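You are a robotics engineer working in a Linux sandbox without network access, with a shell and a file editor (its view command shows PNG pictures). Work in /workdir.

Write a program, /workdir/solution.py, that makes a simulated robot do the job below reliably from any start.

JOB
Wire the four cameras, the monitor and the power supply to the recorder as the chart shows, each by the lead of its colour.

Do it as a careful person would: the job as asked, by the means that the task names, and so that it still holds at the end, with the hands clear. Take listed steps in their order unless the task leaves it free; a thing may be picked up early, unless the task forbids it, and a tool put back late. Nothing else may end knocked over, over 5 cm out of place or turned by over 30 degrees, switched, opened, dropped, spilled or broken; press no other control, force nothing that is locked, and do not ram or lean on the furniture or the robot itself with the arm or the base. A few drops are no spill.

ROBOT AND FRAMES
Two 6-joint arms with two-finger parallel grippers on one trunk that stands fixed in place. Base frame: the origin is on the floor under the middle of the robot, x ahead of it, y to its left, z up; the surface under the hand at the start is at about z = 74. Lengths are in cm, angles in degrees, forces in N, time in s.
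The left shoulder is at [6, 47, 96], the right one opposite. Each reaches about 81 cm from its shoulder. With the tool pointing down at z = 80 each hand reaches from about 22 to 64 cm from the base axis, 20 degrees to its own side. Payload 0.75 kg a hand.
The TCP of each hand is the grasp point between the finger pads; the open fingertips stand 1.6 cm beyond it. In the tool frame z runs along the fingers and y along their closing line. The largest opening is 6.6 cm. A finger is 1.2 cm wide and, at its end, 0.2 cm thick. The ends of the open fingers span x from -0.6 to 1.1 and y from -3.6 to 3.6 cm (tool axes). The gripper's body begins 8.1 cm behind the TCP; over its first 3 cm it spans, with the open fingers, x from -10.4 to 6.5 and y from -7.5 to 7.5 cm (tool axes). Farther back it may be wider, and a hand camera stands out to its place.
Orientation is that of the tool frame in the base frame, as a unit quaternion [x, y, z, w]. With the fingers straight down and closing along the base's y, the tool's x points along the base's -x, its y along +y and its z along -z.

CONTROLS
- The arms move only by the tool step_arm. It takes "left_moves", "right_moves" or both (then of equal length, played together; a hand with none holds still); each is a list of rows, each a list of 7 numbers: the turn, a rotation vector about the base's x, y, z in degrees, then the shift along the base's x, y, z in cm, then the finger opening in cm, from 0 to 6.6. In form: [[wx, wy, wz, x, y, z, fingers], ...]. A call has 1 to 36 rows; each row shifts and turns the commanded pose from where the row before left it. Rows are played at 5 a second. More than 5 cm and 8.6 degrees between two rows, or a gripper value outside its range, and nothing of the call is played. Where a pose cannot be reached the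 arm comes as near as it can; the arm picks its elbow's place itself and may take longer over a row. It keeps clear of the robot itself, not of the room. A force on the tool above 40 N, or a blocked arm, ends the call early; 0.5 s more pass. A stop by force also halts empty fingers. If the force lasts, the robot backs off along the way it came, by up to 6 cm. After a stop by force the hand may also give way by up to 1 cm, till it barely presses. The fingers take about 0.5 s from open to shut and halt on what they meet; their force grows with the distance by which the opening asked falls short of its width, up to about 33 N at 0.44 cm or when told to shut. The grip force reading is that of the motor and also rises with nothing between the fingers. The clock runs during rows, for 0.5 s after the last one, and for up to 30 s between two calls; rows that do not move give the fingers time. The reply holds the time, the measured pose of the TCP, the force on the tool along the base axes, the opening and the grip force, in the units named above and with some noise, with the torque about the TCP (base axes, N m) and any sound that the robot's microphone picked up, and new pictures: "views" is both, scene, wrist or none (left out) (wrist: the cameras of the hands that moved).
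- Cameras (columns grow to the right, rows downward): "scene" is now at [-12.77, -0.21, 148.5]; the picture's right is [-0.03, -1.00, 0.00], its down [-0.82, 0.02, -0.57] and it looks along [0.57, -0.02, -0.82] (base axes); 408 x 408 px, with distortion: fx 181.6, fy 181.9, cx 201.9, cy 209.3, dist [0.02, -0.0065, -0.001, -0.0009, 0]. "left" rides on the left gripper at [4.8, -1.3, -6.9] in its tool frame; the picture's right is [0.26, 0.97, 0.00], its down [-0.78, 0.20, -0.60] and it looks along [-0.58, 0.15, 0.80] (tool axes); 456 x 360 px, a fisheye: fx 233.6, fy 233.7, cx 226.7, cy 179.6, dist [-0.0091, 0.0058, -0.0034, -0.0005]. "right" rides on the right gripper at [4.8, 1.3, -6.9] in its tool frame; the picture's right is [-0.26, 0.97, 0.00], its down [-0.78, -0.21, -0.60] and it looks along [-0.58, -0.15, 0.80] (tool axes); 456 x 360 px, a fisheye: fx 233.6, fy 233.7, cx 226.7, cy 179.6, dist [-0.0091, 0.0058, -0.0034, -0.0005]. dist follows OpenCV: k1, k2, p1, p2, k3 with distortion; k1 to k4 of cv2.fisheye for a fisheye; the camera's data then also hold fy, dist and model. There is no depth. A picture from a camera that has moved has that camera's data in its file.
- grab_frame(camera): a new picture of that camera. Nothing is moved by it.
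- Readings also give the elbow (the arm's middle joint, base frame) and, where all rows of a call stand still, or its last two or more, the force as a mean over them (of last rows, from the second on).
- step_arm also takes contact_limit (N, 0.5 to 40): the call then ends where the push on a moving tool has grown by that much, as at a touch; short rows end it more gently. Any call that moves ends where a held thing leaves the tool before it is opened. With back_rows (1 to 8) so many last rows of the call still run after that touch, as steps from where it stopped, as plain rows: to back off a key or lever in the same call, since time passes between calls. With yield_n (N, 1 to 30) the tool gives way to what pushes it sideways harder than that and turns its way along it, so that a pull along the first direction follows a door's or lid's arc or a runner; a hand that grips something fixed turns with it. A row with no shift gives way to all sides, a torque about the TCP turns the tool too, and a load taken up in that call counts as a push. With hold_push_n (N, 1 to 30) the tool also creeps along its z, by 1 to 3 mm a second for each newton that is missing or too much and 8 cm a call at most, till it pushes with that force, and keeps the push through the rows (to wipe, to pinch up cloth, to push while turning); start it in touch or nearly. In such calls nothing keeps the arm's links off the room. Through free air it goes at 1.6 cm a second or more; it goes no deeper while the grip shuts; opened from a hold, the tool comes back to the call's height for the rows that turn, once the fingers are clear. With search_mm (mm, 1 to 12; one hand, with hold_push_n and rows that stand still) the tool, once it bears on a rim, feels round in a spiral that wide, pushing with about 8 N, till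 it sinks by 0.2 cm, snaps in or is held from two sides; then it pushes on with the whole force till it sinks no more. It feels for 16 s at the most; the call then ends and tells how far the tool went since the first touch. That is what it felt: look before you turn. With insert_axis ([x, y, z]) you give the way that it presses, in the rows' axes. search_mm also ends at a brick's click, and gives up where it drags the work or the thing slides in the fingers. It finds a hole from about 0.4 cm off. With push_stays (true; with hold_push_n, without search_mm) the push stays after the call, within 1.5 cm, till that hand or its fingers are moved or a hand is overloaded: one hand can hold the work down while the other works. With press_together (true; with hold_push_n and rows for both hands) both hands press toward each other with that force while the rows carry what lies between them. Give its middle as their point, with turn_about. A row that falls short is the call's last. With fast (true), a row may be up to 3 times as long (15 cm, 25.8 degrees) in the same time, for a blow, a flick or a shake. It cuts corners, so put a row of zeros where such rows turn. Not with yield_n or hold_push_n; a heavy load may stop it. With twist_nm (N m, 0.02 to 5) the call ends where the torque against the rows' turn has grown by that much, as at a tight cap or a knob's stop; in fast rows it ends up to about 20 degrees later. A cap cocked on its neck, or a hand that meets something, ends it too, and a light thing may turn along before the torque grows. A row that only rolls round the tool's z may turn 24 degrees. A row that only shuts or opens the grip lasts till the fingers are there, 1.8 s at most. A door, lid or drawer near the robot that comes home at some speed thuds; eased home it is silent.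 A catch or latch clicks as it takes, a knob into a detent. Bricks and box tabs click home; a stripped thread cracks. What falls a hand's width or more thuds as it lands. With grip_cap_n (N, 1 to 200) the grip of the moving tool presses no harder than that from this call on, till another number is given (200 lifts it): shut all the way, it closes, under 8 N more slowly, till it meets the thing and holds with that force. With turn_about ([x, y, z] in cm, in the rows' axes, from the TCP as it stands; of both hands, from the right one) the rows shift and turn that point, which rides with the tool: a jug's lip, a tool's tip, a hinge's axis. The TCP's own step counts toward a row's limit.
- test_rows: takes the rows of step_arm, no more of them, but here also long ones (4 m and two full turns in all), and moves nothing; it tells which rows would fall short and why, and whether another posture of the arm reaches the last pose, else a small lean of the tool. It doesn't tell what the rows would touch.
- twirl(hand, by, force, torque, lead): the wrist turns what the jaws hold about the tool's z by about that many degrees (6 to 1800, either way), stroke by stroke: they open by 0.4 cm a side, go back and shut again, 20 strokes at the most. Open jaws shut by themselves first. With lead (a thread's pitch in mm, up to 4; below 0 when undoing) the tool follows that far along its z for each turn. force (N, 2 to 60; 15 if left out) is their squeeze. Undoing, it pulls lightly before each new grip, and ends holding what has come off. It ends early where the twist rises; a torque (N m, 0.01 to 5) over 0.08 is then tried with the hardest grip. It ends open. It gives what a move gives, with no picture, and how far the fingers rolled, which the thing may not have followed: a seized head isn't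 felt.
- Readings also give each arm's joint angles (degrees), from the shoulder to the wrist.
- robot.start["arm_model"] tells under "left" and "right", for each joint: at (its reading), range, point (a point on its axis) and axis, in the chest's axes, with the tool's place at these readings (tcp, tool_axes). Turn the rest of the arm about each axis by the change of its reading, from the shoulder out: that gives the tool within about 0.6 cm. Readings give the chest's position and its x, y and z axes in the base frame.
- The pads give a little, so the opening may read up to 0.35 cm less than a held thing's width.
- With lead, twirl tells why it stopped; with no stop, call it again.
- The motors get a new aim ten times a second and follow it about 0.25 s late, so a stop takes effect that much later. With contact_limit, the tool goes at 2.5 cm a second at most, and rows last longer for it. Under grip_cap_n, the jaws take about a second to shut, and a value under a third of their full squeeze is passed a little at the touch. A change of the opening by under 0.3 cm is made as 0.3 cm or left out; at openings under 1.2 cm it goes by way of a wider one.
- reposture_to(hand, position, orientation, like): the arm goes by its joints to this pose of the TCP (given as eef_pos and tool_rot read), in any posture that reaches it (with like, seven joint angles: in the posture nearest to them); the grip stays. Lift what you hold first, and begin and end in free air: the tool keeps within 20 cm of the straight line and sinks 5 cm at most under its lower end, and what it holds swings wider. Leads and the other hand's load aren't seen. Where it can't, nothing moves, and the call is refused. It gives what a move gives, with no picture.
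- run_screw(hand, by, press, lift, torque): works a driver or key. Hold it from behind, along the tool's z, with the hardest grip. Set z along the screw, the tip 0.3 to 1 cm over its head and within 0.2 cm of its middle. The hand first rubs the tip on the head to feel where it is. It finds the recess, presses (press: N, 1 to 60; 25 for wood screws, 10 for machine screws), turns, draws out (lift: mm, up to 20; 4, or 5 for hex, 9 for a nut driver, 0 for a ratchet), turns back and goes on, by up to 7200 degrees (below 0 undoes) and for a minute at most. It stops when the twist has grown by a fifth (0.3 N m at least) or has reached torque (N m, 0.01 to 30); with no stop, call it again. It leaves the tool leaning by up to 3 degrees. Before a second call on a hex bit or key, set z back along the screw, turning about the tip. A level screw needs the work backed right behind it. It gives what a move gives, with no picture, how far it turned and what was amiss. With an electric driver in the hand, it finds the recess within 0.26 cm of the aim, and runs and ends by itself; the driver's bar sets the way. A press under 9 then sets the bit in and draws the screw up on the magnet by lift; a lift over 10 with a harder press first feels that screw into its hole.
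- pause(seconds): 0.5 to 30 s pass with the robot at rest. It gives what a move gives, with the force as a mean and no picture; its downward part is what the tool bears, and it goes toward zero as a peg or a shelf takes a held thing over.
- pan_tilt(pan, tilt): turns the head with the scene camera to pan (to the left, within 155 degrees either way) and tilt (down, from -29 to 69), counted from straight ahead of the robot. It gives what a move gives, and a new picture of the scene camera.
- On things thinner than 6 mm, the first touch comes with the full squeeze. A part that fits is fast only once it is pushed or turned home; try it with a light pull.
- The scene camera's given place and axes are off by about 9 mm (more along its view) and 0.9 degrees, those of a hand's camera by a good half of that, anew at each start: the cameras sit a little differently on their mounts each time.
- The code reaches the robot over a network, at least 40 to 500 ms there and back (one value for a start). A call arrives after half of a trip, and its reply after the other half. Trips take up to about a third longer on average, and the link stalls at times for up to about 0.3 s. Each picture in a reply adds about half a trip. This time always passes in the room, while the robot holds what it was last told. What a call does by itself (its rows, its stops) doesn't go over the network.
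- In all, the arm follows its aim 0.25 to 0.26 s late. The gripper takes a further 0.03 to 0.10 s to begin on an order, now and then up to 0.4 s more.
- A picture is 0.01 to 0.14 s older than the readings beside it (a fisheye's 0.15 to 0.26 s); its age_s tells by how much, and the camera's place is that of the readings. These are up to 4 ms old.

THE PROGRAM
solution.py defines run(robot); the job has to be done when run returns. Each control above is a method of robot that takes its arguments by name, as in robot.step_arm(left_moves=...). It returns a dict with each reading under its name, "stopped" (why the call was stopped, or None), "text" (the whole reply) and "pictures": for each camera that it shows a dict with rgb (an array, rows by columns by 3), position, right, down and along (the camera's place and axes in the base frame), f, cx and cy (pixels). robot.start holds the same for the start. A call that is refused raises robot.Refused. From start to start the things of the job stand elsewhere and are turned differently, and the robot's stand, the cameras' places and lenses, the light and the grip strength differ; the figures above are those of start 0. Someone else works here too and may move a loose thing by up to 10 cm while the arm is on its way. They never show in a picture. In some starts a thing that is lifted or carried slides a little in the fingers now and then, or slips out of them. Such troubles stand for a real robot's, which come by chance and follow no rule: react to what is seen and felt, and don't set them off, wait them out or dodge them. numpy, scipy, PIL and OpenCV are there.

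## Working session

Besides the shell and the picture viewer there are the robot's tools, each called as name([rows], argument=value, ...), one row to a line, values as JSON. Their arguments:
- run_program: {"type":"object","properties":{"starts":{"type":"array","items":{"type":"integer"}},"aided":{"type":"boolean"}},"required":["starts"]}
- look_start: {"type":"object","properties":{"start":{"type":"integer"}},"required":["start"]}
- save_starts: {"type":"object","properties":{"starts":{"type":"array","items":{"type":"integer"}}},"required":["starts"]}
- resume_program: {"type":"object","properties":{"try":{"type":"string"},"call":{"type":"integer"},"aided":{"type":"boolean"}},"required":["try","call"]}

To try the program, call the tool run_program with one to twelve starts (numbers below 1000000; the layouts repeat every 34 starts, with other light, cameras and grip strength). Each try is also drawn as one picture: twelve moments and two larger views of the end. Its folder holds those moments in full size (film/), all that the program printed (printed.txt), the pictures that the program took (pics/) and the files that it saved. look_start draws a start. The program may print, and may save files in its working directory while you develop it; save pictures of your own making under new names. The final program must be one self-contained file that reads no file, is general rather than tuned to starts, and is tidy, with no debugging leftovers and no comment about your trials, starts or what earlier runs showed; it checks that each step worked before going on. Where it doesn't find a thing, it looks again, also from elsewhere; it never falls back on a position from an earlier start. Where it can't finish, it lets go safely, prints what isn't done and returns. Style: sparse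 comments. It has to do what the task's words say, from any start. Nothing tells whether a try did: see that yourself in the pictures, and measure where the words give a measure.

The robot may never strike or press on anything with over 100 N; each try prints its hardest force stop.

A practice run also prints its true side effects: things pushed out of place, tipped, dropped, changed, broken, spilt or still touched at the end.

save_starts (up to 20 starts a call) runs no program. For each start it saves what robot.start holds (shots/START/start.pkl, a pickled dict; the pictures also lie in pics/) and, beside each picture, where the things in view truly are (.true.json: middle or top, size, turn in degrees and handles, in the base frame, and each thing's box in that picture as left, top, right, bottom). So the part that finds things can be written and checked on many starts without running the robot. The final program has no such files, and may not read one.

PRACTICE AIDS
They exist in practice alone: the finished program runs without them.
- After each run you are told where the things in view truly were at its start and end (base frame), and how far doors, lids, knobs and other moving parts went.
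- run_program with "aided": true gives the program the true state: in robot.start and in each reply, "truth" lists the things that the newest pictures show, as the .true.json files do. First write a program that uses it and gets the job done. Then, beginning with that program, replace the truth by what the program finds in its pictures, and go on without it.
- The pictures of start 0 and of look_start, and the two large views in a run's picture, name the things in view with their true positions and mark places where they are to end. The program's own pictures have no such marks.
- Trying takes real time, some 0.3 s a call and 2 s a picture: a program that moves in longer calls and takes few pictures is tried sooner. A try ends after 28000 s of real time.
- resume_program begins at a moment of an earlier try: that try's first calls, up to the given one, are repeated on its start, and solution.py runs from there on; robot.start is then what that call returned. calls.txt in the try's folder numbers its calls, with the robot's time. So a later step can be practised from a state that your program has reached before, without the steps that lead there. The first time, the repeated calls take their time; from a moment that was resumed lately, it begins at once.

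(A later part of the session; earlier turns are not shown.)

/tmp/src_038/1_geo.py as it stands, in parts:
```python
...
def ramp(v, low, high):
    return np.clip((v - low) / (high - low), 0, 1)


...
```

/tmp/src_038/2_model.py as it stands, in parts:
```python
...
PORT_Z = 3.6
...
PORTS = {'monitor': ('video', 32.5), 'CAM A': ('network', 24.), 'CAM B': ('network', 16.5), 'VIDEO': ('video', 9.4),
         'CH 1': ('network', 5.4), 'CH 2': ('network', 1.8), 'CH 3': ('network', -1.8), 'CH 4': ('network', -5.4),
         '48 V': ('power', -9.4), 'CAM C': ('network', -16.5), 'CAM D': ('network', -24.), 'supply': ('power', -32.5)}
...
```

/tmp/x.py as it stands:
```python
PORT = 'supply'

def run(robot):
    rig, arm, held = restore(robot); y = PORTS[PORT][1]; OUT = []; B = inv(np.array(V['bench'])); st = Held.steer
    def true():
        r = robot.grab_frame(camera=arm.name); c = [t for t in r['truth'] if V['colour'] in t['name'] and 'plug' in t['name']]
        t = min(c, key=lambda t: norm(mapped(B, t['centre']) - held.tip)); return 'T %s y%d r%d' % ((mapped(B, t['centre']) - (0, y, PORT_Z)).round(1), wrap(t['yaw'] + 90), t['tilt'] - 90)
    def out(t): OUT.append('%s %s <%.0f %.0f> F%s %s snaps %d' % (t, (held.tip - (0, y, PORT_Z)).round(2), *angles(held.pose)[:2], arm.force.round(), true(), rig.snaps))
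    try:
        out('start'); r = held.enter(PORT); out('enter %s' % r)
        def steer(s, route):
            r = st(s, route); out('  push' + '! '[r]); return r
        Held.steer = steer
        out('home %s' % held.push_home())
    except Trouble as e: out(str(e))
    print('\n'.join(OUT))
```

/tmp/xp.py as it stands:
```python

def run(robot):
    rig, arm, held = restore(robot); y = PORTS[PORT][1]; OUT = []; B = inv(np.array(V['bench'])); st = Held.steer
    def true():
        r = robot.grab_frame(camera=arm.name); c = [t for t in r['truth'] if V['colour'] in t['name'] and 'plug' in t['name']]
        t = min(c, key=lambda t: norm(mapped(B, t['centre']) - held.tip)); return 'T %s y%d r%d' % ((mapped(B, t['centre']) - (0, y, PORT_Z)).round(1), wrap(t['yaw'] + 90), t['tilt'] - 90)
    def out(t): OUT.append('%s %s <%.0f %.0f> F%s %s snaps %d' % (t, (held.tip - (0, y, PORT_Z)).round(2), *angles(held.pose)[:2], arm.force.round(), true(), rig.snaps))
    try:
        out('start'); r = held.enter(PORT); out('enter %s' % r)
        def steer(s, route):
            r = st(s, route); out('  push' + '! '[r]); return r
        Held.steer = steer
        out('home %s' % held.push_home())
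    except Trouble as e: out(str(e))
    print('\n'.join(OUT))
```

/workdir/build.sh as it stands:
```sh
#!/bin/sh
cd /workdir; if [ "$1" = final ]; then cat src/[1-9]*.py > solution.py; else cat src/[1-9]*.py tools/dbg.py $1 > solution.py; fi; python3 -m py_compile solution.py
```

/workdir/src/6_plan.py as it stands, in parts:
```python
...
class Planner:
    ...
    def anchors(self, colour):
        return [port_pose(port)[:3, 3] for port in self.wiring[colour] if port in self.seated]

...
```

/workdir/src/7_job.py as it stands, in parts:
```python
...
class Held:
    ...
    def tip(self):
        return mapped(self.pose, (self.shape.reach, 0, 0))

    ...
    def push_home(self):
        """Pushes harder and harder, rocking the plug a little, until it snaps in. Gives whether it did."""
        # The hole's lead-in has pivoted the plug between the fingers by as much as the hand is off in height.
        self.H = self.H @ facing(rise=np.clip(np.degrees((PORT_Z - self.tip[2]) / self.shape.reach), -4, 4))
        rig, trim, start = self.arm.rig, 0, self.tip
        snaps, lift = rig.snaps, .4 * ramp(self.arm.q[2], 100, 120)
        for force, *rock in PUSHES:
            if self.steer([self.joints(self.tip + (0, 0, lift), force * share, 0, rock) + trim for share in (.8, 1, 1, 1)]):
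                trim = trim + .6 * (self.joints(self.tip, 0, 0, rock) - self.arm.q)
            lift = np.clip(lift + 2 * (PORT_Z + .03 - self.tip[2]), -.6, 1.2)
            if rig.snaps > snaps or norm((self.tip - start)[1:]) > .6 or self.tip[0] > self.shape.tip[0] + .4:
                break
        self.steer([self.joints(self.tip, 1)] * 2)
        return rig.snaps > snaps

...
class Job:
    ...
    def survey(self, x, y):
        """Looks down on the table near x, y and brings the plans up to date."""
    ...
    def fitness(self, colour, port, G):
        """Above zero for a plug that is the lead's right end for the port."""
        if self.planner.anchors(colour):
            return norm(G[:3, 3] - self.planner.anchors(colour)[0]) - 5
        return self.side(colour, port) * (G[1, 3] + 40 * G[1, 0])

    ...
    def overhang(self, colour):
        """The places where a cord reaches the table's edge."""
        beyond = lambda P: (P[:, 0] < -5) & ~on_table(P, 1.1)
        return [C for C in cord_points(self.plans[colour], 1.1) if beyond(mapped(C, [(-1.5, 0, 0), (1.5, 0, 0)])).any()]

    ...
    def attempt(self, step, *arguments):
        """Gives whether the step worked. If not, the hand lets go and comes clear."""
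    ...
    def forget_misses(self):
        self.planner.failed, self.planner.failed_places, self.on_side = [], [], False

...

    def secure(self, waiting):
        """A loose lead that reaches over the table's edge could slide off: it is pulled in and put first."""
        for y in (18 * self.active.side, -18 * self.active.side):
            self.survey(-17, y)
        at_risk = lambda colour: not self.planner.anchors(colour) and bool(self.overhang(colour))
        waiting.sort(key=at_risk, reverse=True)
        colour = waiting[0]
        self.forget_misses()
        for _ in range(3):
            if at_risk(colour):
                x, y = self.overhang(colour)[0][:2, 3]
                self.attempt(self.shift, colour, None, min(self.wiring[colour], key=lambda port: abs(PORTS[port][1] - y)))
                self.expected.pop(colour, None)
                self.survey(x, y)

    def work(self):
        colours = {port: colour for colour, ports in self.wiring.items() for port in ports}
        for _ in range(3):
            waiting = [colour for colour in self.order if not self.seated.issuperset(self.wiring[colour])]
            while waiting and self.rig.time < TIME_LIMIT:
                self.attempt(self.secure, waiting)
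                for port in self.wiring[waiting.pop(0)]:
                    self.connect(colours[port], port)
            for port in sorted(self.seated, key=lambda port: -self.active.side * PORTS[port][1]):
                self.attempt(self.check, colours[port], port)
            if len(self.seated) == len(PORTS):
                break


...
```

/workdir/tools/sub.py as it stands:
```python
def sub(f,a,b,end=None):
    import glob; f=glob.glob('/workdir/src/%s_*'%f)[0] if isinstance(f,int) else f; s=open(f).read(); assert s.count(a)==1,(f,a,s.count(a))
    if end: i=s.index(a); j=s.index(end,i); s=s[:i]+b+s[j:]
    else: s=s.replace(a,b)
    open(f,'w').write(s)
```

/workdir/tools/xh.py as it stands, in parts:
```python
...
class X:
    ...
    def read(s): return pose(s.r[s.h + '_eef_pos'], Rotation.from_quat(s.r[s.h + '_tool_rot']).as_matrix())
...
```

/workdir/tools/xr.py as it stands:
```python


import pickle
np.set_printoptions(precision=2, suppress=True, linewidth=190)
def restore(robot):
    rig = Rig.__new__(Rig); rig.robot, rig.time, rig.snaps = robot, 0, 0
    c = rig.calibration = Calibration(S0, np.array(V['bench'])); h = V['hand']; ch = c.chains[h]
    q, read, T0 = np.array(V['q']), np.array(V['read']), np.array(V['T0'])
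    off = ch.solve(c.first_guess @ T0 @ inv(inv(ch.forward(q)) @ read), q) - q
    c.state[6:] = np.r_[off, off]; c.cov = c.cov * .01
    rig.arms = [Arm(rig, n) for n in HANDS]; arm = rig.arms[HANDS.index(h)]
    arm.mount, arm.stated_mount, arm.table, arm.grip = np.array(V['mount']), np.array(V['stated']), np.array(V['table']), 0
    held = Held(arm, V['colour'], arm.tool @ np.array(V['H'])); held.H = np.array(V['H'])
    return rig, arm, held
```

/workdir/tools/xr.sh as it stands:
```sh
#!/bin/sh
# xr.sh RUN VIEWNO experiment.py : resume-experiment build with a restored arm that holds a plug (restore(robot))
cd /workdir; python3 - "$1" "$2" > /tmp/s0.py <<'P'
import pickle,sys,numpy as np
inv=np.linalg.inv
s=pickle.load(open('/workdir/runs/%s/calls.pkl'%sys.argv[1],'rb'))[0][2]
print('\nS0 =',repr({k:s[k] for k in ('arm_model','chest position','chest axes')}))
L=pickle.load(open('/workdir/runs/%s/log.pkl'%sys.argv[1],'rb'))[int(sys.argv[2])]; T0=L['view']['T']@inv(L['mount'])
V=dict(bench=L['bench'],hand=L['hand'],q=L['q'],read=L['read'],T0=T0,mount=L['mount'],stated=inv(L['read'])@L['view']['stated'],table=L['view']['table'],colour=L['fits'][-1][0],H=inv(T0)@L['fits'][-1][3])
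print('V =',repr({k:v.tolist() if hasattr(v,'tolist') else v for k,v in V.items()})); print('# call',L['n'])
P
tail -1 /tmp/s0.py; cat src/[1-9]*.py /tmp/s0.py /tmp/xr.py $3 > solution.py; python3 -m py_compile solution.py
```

```bash
cd /workdir; python3 - <<'P'
exec(open('tools/sub.py').read())
sub(7,"snaps, lift = rig.snaps, .4 * ramp(self.arm.q[2], 100, 120)","snaps, lift = rig.snaps, .8 * ramp(self.arm.q[2], 100, 125)")
sub(7,"lift = np.clip(lift + 2 * (PORT_Z + .03 - self.tip[2]), -.6, 1.2)","lift = np.clip(lift + 2 * (PORT_Z + .08 - self.tip[2]), -.6, 1.4)")
sub(7,"np.degrees((PORT_Z - self.tip[2]) / self.shape.reach), -4, 4))","np.degrees((PORT_Z - self.tip[2]) / self.shape.reach), -3, 4))")
P
(echo "PORT = 'supply'"; cat /tmp/xp.py) > /tmp/x.py; tools/xr.sh 040_start9 24 /tmp/x.py
```

```text
# call 91
```

resume_program(try="040_start9", call=91, aided=true)

```text
start 9: the program ran to its end; ended at 206 s after 19 calls; force stops 0; side effects: kit lead black b is still touched; picture: runs/044_start9/film.png
truly, at the start (base frame, cm): green network lead middle [20.7, -11.5, 74.3]; green network plug middle [21.4, 10.8, 74.6], turned -2.0 degrees; green network plug middle [20.1, -33.7, 74.6], turned 178.0 degrees; white video lead middle [29.5, 4.9, 74.3]; white video plug middle [34.4, 26.4, 74.6], turned -13.0 degrees; white video plug middle [25.8, -16.9, 74.6], turned 174.0 degrees; red network lead middle [26.0, -1.8, 74.3]; red network plug middle [28.6, 20.4, 74.6], turned -6.0 degrees; red network plug middle [23.5, -23.9, 74.6], turned 175.0 degrees; blue network lead middle [42.0, -5.5, 74.3]; blue network plug middle [42.0, 16.8, 74.6], turned 0.0 degrees; blue network plug middle [41.9, -27.7, 74.6], turned 180.0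 degrees; black power lead middle [37.9, -14.4, 74.4]; black power plug middle [34.4, 7.4, 74.7], turned 11.0 degrees; black power plug middle [41.0, -36.2, 74.6], turned -173.0 degrees; yellow network lead middle [35.9, -3.6, 74.3]
truly, at the end (base frame, cm): green network lead middle [20.7, -11.5, 74.3]; green network plug middle [21.4, 10.8, 74.6], turned -2.0 degrees; white video lead middle [29.5, 4.9, 74.3]; white video plug middle [34.4, 26.4, 74.6], turned -13.0 degrees; white video plug middle [25.8, -16.9, 74.6], turned 174.0 degrees; red network lead middle [26.0, -1.8, 74.3]; red network plug middle [28.6, 20.4, 74.6], turned -6.0 degrees; red network plug middle [23.5, -23.9, 74.6], turned 175.0 degrees; blue network lead middle [33.0, -19.8, 76.1]; blue network plug middle [43.7, -8.4, 77.8], turned -89.0 degrees; blue network plug middle [43.7, -30.5, 77.8], turned -91.0 degrees; black power lead middle [31.6, -25.5, 75.2]; black power plug middle [32.7, -5.0, 74.6], turned -20.0 degrees; black power plug middle [43.5, -39.0, 77.8], turned -90.0 degrees; yellow network lead middle [35.7, -3.7, 74.3]; yellow network plug middle [34.9, 18.6, 74.6], turned 4.0 degrees
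start [-2.45 -0.28  0.57] <-0 -1> F[-7. -1.  3.] T [-4.9 -0.3  0.5] y1 r2 snaps 0
enter True [0.23 0.03 0.17] <0 0> F[-10.   0.   2.] T [-2.3  0.   0.1] y1 r3 snaps 0
  push  [0.31 0.04 0.04] <-0 -1> F[-6.  3. -2.] T [-2.2  0.1 -0. ] y1 r5 snaps 0
  push  [0.42 0.05 0.05] <0 0> F[-14.   1.  -3.] T [-2.1  0.  -0. ] y1 r6 snaps 0
  push  [0.43 0.04 0.06] <1 0> F[-23.  -1.  -4.] T [-2.1  0.  -0. ] y1 r6 snaps 0
  push  [0.6  0.03 0.08] <-0 3> F[-21.   1.  -4.] T [-2.   0.1 -0.1] y0 r8 snaps 0
  push  [0.86 0.04 0.43] <-2 1> F[-35.  -5.  -5.] T [-1.8  0.1  0.2] y-1 r0 snaps 1
  push  [0.84 0.06 0.39] <-0 0> F[-14.  -3.   7.] T [-1.8  0.1  0.2] y0 r-1 snaps 1
home True [0.84 0.06 0.39] <-0 0> F[-14.  -3.   7.] T [-1.8  0.1  0.2] y0 r-1 snaps 1
```

```bash
cd /workdir; (echo "PORT = 'monitor'"; cat /tmp/xp.py) > /tmp/x.py; tools/xr.sh 038_start31 12 /tmp/x.py
```

```text
# call 34
```

resume_program(try="038_start31", call=34, aided=true)

```text
start 31: the program ran to its end; ended at 85 s after 15 calls; force stops 1, the hardest at 40 N; side effects: kit lead white a is still touched; picture: runs/045_start31/film.png
truly, at the start (base frame, cm): green network lead middle [26.2, 6.8, 74.3]; green network plug middle [26.8, 29.0, 74.6], turned -2.0 degrees; green network plug middle [25.8, -15.5, 74.6], turned 179.0 degrees; white video lead middle [27.2, 20.2, 74.8]; white video plug middle [32.3, 41.5, 74.6], turned -14.0 degrees; white video plug middle [20.2, 0.2, 72.3], turned 153.0 degrees; red network lead middle [33.6, 10.2, 74.3]; red network plug middle [39.2, 31.6, 74.6], turned -23.0 degrees; red network plug middle [30.2, -11.8, 74.6], turned 170.0 degrees; blue network lead middle [48.6, 5.3, 74.4]; blue network plug middle [45.8, 27.3, 74.7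], turned 12.0 degrees; blue network plug middle [48.7, -16.9, 74.6], turned 175.0 degrees; black power lead middle [47.1, 15.1, 74.3]; black power plug middle [45.8, 37.1, 74.6], turned 6.0 degrees; black power plug middle [46.3, -7.0, 74.6], turned 174.0 degrees; yellow network lead middle [36.4, 25.3, 74.5]
truly, at the end (base frame, cm): green network lead middle [26.2, 6.8, 74.3]; green network plug middle [26.8, 29.0, 74.6], turned -2.0 degrees; green network plug middle [25.8, -15.5, 74.6], turned 179.0 degrees; white video lead middle [28.2, 46.0, 73.2]; white video plug middle [48.5, 46.1, 77.8], turned -92.0 degrees; red network lead middle [33.6, 10.2, 74.3]; red network plug middle [39.2, 31.6, 74.6], turned -23.0 degrees; red network plug middle [30.2, -11.8, 74.6], turned 170.0 degrees; blue network lead middle [48.6, 5.3, 74.4]; blue network plug middle [45.8, 27.3, 74.7], turned 12.0 degrees; blue network plug middle [48.7, -16.9, 74.6], turned 175.0 degrees; black power lead middle [47.1, 15.1, 74.3]; black power plug middle [45.8, 37.1, 74.6], turned 6.0 degrees; black power plug middle [46.3, -7.0, 74.6], turned 174.0 degrees; yellow network lead middle [36.4, 25.3, 74.5]; yellow network plug middle [41.5, 46.4, 74.6], turned 0.0 degrees
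start [-1.94 -0.15  0.88] <0 1> F[-8. -1.  3.] T [-3.3 -0.4  1.1] y-1 r0 snaps 0
enter True [ 0.24 -0.03  0.07] <-1 0> F[-10.  -0.   4.] T [-1.1 -0.3  0.3] y-2 r0 snaps 0
  push  [0.6  0.03 0.03] <-1 0> F[-5. -0. -4.] T [-0.8 -0.2  0.2] y-2 r2 snaps 0
  push  [0.61 0.04 0.03] <-0 -0> F[-29.  -1.  -5.] T [-0.8 -0.2  0.2] y-2 r2 snaps 0
  push  [0.82 0.06 0.11] <0 1> F[-27.  -0.  -4.] T [-0.6 -0.3  0.3] y-2 r1 snaps 1
  push  [0.82 0.04 0.07] <0 0> F[-13.  -0.   4.] T [-0.6 -0.2  0.3] y-2 r1 snaps 1
home True [0.82 0.04 0.07] <0 0> F[-13.  -0.   4.] T [-0.6 -0.2  0.3] y-2 r1 snaps 1
```

```bash
cd /workdir; for d in runs/03[78]_start* runs/040_start*; do echo "$d pops $(grep -c "pop" $d/trace.txt) snaps $(grep -c snap $d/trace.txt) shifts $(grep -c ' shift (' $d/trace.txt) t $(tail -1 $d/trace.txt | cut -c1-9)"; done; grep -h heard runs/040*/trace.txt | sed 's/^.*heard/heard/' | cut -c1-70 | sed 's/[0-9.]\+/N/g' | sort | uniq -c | sort -rn | head
```

```text
runs/037_start0 pops 1 snaps 11 shifts 18 t 803 1582 
runs/037_start10 pops 0 snaps 12 shifts 6 t 494  909 
runs/037_start13 pops 0 snaps 12 shifts 1 t 406  688 
runs/037_start20 pops 0 snaps 12 shifts 3 t 433  886 
runs/037_start21 pops 0 snaps 12 shifts 3 t 480  810 
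runs/037_start24 pops 0 snaps 12 shifts 1 t 388  744 
runs/037_start27 pops 0 snaps 12 shifts 2 t 406  716 
runs/037_start3 pops 0 snaps 12 shifts 3 t 443  855 
runs/037_start31 pops 0 snaps 10 shifts 16 t 767 1581 
runs/037_start4 pops 0 snaps 12 shifts 3 t 466  859 
runs/037_start6 pops 0 snaps 11 shifts 12 t 882 1602 
runs/037_start7 pops 0 snaps 12 shifts 6 t 540  940 
runs/038_start0 pops 0 snaps 12 shifts 4 t 476  881 
runs/038_start1 pops 1 snaps 13 shifts 2 t 515  918 
runs/038_start11 pops 0 snaps 12 shifts 6 t 554 1114 
runs/038_start12 pops 0 snaps 12 shifts 3 t 437  963 
runs/038_start14 pops 0 snaps 12 shifts 0 t 459  791 
runs/038_start2 pops 1 snaps 13 shifts 2 t 536  938 
runs/038_start31 pops 0 snaps 10 shifts 20 t 980 1890 
runs/038_start4 pops 0 snaps 12 shifts 3 t 441  837 
runs/038_start5 pops 0 snaps 12 shifts 1 t 376  699 
runs/038_start6 pops 0 snaps 12 shifts 9 t 794 1506 
runs/038_start8 pops 0 snaps 12 shifts 1 t 375  770 
runs/038_start9 pops 0 snaps 12 shifts 5 t 510  979 
runs/040_start15 pops 0 snaps 12 shifts 3 t 448  804 
runs/040_start16 pops 0 snaps 12 shifts 1 t 444  819 
runs/040_start17 pops 0 snaps 12 shifts 2 t 379  694 
runs/040_start18 pops 1 snaps 13 shifts 8 t 613 1295 
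runs/040_start19 pops 0 snaps 12 shifts 3 t 478  910 
runs/040_start22 pops 0 snaps 12 shifts 3 t 395  731 
runs/040_start23 pops 0 snaps 12 shifts 3 t 515 1011 
runs/040_start25 pops 0 snaps 12 shifts 1 t 445  875 
runs/040_start26 pops 0 snaps 12 shifts 4 t 474 1030 
runs/040_start28 pops 0 snaps 12 shifts 4 t 457  891 
runs/040_start31 pops 2 snaps 12 shifts 14 t 867 2019 
runs/040_start9 pops 0 snaps 12 shifts 5 t 641 1223 
    109 heard: snap 
     12 heard: snap stopped in row N (right hand): the arm was blocked; the co
     10 heard: snap stopped in row N (left hand): the force on the tool passed
      7 heard: snap stopped in row N (right hand): the force on the tool passe
      6 heard: snap stopped in row N (left hand): the arm was blocked; the com
      1 heard: snap stopped in row N (left hand): the arm was blocked (hand on
      1 heard: pop, pop 
      1 heard: pop stopped in row N (left hand): the force on the tool passed 
      1 heard: pop 
```

```bash
cd /workdir; grep -v "view\|fit \|survey\|fit_for" runs/040_start31/trace.txt | cut -c1-170 | head -90
```

```text
 20   39 swing (white [-27.20 -8.10 0.80 | -100 -0 0]) -> ((-12 -8.67) (-74.50))
 20   39 relocation (white [-27.20 -8.10 0.80 | -100 -0 0] VIDEO 0 False) -> (<left p5 l0 f180 s0.0 o1.5> [-22.25 3.60 0.30 | -120 -0 0] [-11.50 -8.00 0.57 | -74 -0 0] [-
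 28   53 take (<left p5 l0 f180 s0.0 o1.5> [-22.25 3.60 0.30 | -120 -0 0] ) -> [-22.30 4.07 0.30 | -120 -0 0] width 0.34 tool [-22.49 3.80 0.70 | -121 1 0]
 32   60 shift (white None VIDEO) -> None
 34   65 secure ((white blue black yellow red green)) -> None
 34   65 == advance white monitor 0
 36   69 find (white monitor) -> [-17.38 29.27 0.52 | 101 -4 -17]
 36   69 direct (white [-17.38 29.27 0.52 | 101 -4 -17] monitor 9) -> <left p12 l0 f0 s-0.3 o3.2>
 43   82 take (<left p12 l0 f0 s-0.3 o3.2> [-17.38 29.27 0.52 | 101 -4 -17] ) -> [-17.37 28.94 0.58 | 102 1 -3] width 1.87 tool [-17.72 28.90 0.74 | 102 0 0]
 43   82 pick (white [-17.38 29.27 0.52 | 101 -4 -17] <left p12 l0 f0 s-0.3 o3.2>) -> held 1.87
 50   99 enter (monitor) -> True -0.07 -0.02 0.46 | 0.12 0.02 0.38 | 0.18 0.03 0.37
 53  104    .  stopped in row 4 (left hand): the force on the tool passed its limit at 40 N (the readings are from after the 
 55  107    . heard: snap stopped in row 4 (left hand): the force on the tool passed its limit at 40 N (the readings are from after the 
 56  109 push_home () -> True 0.41 0.04 -0.09 | 0.60 0.05 -0.08 | 0.60 0.02 -0.10! | 0.90 0.08 -0.11 <0 4 -0> | 1.07 -0.02 -0.11 <-3 1 -0>! | 1.05 0.01 -0.09
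 58  112 plug_in (held 1.87 monitor False) -> None
 58  112 == advance white VIDEO 0
 60  116 find (white VIDEO) -> [-20.69 -3.10 0.86 | -96 3 5]
 60  116 direct (white [-20.69 -3.10 0.86 | -96 3 5] VIDEO 9) -> <left p20 l0 f0 s0.2 o3.2>
 66  128 take (<left p20 l0 f0 s0.2 o3.2> [-20.69 -3.10 0.86 | -96 3 5] ) -> [-20.80 -2.81 1.45 | -94 -6 3] width 1.90 tool [-20.83 -2.97 1.47 | -95 -6 0]
 66  128 pick (white [-20.69 -3.10 0.86 | -96 3 5] <left p20 l0 f0 s0.2 o3.2>) -> held 1.90
 73  144 enter (VIDEO) -> True -0.13 -0.16 0.58 | -0.04 0.06 0.29 | 0.18 0.02 0.27
 76  149    . heard: snap stopped in row 4 (left hand): the force on the tool passed its limit at 40 N (the readings are from after the 
 77  151 push_home () -> True 0.33 -0.01 0.00 | 0.58 0.01 0.00 | 0.74 -0.06 0.02! | 0.73 -0.05 0.03
 79  154 plug_in (held 1.90 VIDEO False) -> None
 84  163 secure ((blue black yellow red green)) -> None
 84  163 == advance blue CAM D 0
 86  167 find (blue CAM D) -> [-1.32 -30.19 0.55 | -94 -1 1]
 86  167 direct (blue [-1.32 -30.19 0.55 | -94 -1 1] CAM D 9) -> None
 86  167 relocation (blue [-1.32 -30.19 0.55 | -94 -1 1] CAM D 0 True) -> (<right p5 l26 f180 s0.0 o1.5> [-1.25 -21.00 0.30 | -90 -0 0] [-10.00 -26.00 0.57 | -94 -0 0] [-
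 96  189 take (<right p5 l26 f180 s0.0 o1.5> [-1.25 -21.00 0.30 | -90 -0 0] ) -> [-0.93 -21.26 0.30 | -90 -0 0] width 0.36 tool [-0.83 -21.36 0.37 | -90 -0 0]
100  198 shift (blue [-1.32 -30.19 0.55 | -94 -1 1] CAM D) -> None
100  198 == advance blue CAM D 0
102  203 find (blue CAM D) -> [-8.93 -26.66 0.65 | -89 0 -1]
102  203 direct (blue [-8.93 -26.66 0.65 | -89 0 -1] CAM D 9) -> <right p20 l0 f0 s0.0 o2.6>
109  223 take (<right p20 l0 f0 s0.0 o2.6> [-8.93 -26.66 0.65 | -89 0 -1] ) -> [-8.84 -26.68 0.44 | -88 -1 -1] width 1.27 tool [-8.80 -26.79 0.59 | -88 -0 -0]
109  223 pick (blue [-8.93 -26.66 0.65 | -89 0 -1] <right p20 l0 f0 s0.0 o2.6>) -> held 1.27
115  237 enter (CAM D) -> True -0.11 0.19 0.56 | 0.28 -0.01 0.23
118  242    .  stopped in row 3 (right hand): the force on the tool passed its limit at 40 N (the readings are from after the
120  245    . heard: snap stopped in row 4 (right hand): the force on the tool passed its limit at 40 N (the readings are from after the
121  246 push_home () -> True 0.70 0.03 -0.02 | 0.77 0.10 -0.01 | 0.75 0.02 0.02! | 0.84 0.14 -0.01 <0 3 -0> | 1.19 -0.02 0.06! | 1.22 -0.00 0.04
123  250 plug_in (held 1.27 CAM D False) -> None
123  250 == advance blue CH 3 0
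128  268 find (blue CH 3) -> [-7.48 9.57 1.33 | 59 -1 -23]
128  268 direct (blue [-7.48 9.57 1.33 | 59 -1 -23] CH 3 9) -> <left p20 l-19 f0 s-0.3 o2.1>
137  290 take (<left p20 l0 f0 s-0.3 o2.1> [-7.48 9.57 1.33 | 59 -1 -23] ) -> [-7.31 9.51 0.58 | 57 -2 1] width 1.32 tool [-6.84 9.37 0.89 | 57 0 -1]
137  290 pick (blue [-7.48 9.57 1.33 | 59 -1 -23] <left p20 l0 f0 s-0.3 o2.1>) -> held 1.32
138  294    .  stopped in row 14 (left hand): the arm was blocked; the commanded pose is now the measured one
138  294 !! plug_in (held 1.32 CH 3 False) the blue plug slipped out
138  294 PRINT the blue plug slipped out
140  297 == advance blue CH 3 1
142  300 find (blue CH 3) -> [-3.65 5.32 0.76 | 37 1 -5]
142  300 direct (blue [-3.65 5.32 0.76 | 37 1 -5] CH 3 9) -> <left p28 l0 f0 s0.0 o2.6>
149  319 take (<left p28 l0 f0 s0.0 o2.6> [-3.65 5.32 0.76 | 37 1 -5] ) -> [-3.89 5.08 1.11 | 39 2 -7] width 1.32 tool [-3.93 5.22 1.13 | 39 2 0]
149  319 pick (blue [-3.65 5.32 0.76 | 37 1 -5] <left p28 l0 f0 s0.0 o2.6>) -> held 1.32
156  334 enter (CH 3) -> True -0.11 -0.15 0.64 | -0.07 0.13 0.37 | 0.27 0.11 0.33
159  338    . heard: snap 
160  340 push_home () -> True 0.62 0.11 0.15 | 0.97 0.14 0.16 | 1.17 0.15 0.17 | 1.19 0.05 0.15
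162  343 plug_in (held 1.32 CH 3 False) -> None
167  353 secure ((black yellow red green)) -> None
167  353 == advance black supply 0
169  356 find (black supply) -> [-11.67 -18.50 0.72 | -118 2 -1]
169  356 direct (black [-11.67 -18.50 0.72 | -118 2 -1] supply 9) -> None
169  356 relocation (black [-11.67 -18.50 0.72 | -118 2 -1] supply 0 True) -> (<right p20 l0 f180 s-2.6 o2.0> [-11.67 -18.50 0.72 | -118 2 -1] [-14.50 -26.00 0.57 | -100 
176  371 take (<right p20 l0 f180 s-2.6 o2.0> [-11.67 -18.50 0.72 | -118 2 -1] ) -> [-11.64 -18.62 0.70 | -120 6 3] width 0.60 tool [-11.88 -18.36 0.60 | -120 -0 0]
180  379 shift (black [-11.67 -18.50 0.72 | -118 2 -1] supply) -> None
180  379 == advance black supply 0
182  383 find (black supply) -> [-13.81 -26.10 0.64 | -98 -1 0]
182  383 direct (black [-13.81 -26.10 0.64 | -98 -1 0] supply 9) -> <right p20 l0 f0 s0.0 o2.4>
185  391 !! take (<right p20 l0 f0 s0.0 o2.4> [-13.81 -26.10 0.64 | -98 -1 0] ) the black plug is not where it seemed to be
185  391 PRINT the black plug is not where it seemed to be
187  397 == advance black supply 1
189  402 find (black supply) -> [-13.82 -26.14 0.68 | -99 -3 -4]
189  402 direct (black [-13.82 -26.14 0.68 | -99 -3 -4] supply 9) -> <right p12 l0 f0 s-0.3 o2.4>
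191  408 !! take (<right p12 l0 f0 s-0.3 o2.4> [-13.82 -26.14 0.68 | -99 -3 -4] ) the black plug is not where it seemed to be
191  408 PRINT the black plug is not where it seemed to be
193  414 == advance black supply 2
195  418 find (black supply) -> [-13.78 -26.14 0.57 | -98 -4 -1]
195  418 relocation (black [-13.78 -26.14 0.57 | -98 -4 -1] supply 0 True) -> (<right p5 l0 f180 s0.0 o2.0> [-13.25 -22.05 0.30 | -100 -0 0] [-11.50 -28.00 0.57 | -98 -0 
202  431 take (<right p5 l0 f180 s0.0 o2.0> [-13.25 -22.05 0.30 | -100 -0 0] ) -> [-13.11 -21.87 0.30 | -100 -0 0] width 0.36 tool [-13.59 -22.10 0.38 | -100 1 -0]
206  439 shift (black [-13.78 -26.14 0.57 | -98 -4 -1] supply) -> None
206  439 == advance black supply 0
208  443 find (black supply) -> [-10.98 -27.46 0.69 | -94 -4 -3]
208  443 direct (black [-10.98 -27.46 0.69 | -94 -4 -3] supply 9) -> <right p28 l0 f0 s0.0 o2.4>
216  460 take (<right p28 l0 f0 s0.0 o2.4> [-10.98 -27.46 0.69 | -94 -4 -3] ) -> [-10.75 -27.02 0.74 | -96 -0 -3] width 1.08 tool [-10.87 -27.23 0.64 | -96 1 -0]
216  460 pick (black [-10.98 -27.46 0.69 | -94 -4 -3] <right p28 l0 f0 s0.0 o2.4>) -> held 1.08
223  477 enter (supply) -> True -0.31 -0.16 0.30 | -0.16 0.00 0.25 | -0.08 0.06 0.24
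230  488    . heard: snap 
231  489 push_home () -> True -0.06 0.11 -0.00 | 0.01 0.15 0.02 | 0.10 0.17 -0.01 | 0.22 0.18 -0.02 <-1 3 0> | 0.26 0.17 -0.00 <-2 0 -1> | 0.34 0.23 -0.13 <2 0 0> | 0.55 
233  493 plug_in (held 1.08 supply False) -> None
233  493 == advance black 48 V 0
```

```bash
cd /workdir; grep -c "swing" runs/040_start*/trace.txt; grep -h "swing" runs/040_start*/trace.txt | cut -c1-120; grep "secure" runs/040_start{18,9,26,23}/trace.txt | cut -c1-120
```

```text
runs/040_start15/trace.txt:0
runs/040_start16/trace.txt:0
runs/040_start17/trace.txt:0
runs/040_start18/trace.txt:0
runs/040_start19/trace.txt:0
runs/040_start22/trace.txt:0
runs/040_start23/trace.txt:0
runs/040_start25/trace.txt:1
runs/040_start26/trace.txt:0
runs/040_start28/trace.txt:2
runs/040_start31/trace.txt:5
runs/040_start9/trace.txt:0
262  525 swing (red [-15.65 -2.25 0.80 | -50 -0 0]) -> ((-12 -3.77) (-42.27))
363  703 swing (green [-27.05 30.75 0.80 | 110 -0 0]) -> ((-12 26.00) (85.47))
375  724 swing (green [-27.05 28.20 0.80 | 130 -0 0]) -> ((-12 26.00) (103.75))
 20   39 swing (white [-27.20 -8.10 0.80 | -100 -0 0]) -> ((-12 -8.67) (-74.50))
368  791 swing (red [-2.15 -6.15 0.80 | -180 -0 0]) -> ((-12 0.41) (-156.93))
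461 1064 swing (red [-12.95 -6.90 0.80 | 30 -0 0]) -> ((-12 -7.41) (27.28))
527 1225 swing (red [-15.50 -2.70 0.80 | 40 -0 0]) -> ((-12 -3.87) (33.01))
829 1945 swing (red [-17.30 -2.85 0.80 | -100 -0 0]) -> ((-12 -10.44) (-65.15))
runs/040_start18/trace.txt: 20   41 secure ((black blue yellow red white green)) -> None
runs/040_start18/trace.txt: 94  200 secure ((blue yellow red white green)) -> None
runs/040_start18/trace.txt:156  333 secure ((yellow red white green)) -> None
runs/040_start18/trace.txt:207  440 secure ((red white green)) -> None
runs/040_start18/trace.txt:367  806 secure ((white green)) -> None
runs/040_start18/trace.txt:430  935 secure ((green)) -> None
runs/040_start18/trace.txt:536 1148 secure ((black red)) -> None
runs/040_start18/trace.txt:570 1211 secure ((red)) -> None
runs/040_start9/trace.txt: 20   39 secure ((blue black yellow white red green)) -> None
runs/040_start9/trace.txt: 75  152 secure ((black yellow white red green)) -> None
runs/040_start9/trace.txt:281  523 secure ((yellow white red green)) -> None
runs/040_start9/trace.txt:334  631 secure ((white red green)) -> None
runs/040_start9/trace.txt:433  836 secure ((red green)) -> None
runs/040_start9/trace.txt:502  970 secure ((green)) -> None
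runs/040_start26/trace.txt: 20   42 secure ((yellow blue black red white green)) -> None
runs/040_start26/trace.txt: 85  195 secure ((blue black red white green)) -> None
runs/040_start26/trace.txt:153  355 secure ((black red white green)) -> None
runs/040_start26/trace.txt:203  464 secure ((red white green)) -> None
runs/040_start26/trace.txt:317  692 secure ((white green)) -> None
runs/040_start26/trace.txt:383  839 secure ((green)) -> None
runs/040_start23/trace.txt: 20   39 secure ((yellow blue black red white green)) -> None
runs/040_start23/trace.txt: 85  174 secure ((blue black red white green)) -> None
runs/040_start23/trace.txt:136  275 secure ((black red white green)) -> None
runs/040_start23/trace.txt:232  445 secure ((red white green)) -> None
runs/040_start23/trace.txt:322  633 secure ((white green)) -> None
runs/040_start23/trace.txt:432  846 secure ((green)) -> None
```

```bash
cd /workdir; python3 - <<'P'
exec(open('tools/sub.py').read())
s=open('src/7_job.py').read()
a=s.index('    def secure(self, waiting):'); b=s.index('    def work(self):')
s=s[:a]+'''    def secure(self, waiting):
        """A loose lead that reaches over the table's edge could slide off: it is pulled in."""
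        for y in (18 * self.active.side, -18 * self.active.side):
            self.survey(-17, y)
        self.forget_misses()
        for _, colour in itertools.product(range(2), waiting):
            if not self.planner.anchors(colour) and self.overhang(colour):
                x, y = self.overhang(colour)[0][:2, 3]
                self.attempt(self.shift, colour, None, min(self.wiring[colour], key=lambda port: abs(PORTS[port][1] - y)))
                self.expected.pop(colour, None)
                self.survey(x, y)

'''+s[b:]
s=s.replace("(G[1, 3] + 40 * G[1, 0])","(G[1, 3] + 20 * G[1, 0])")
open('src/7_job.py','w').write(s)
P
./build.sh; cp -r src /tmp/src_046
```

```text
(no output)
```

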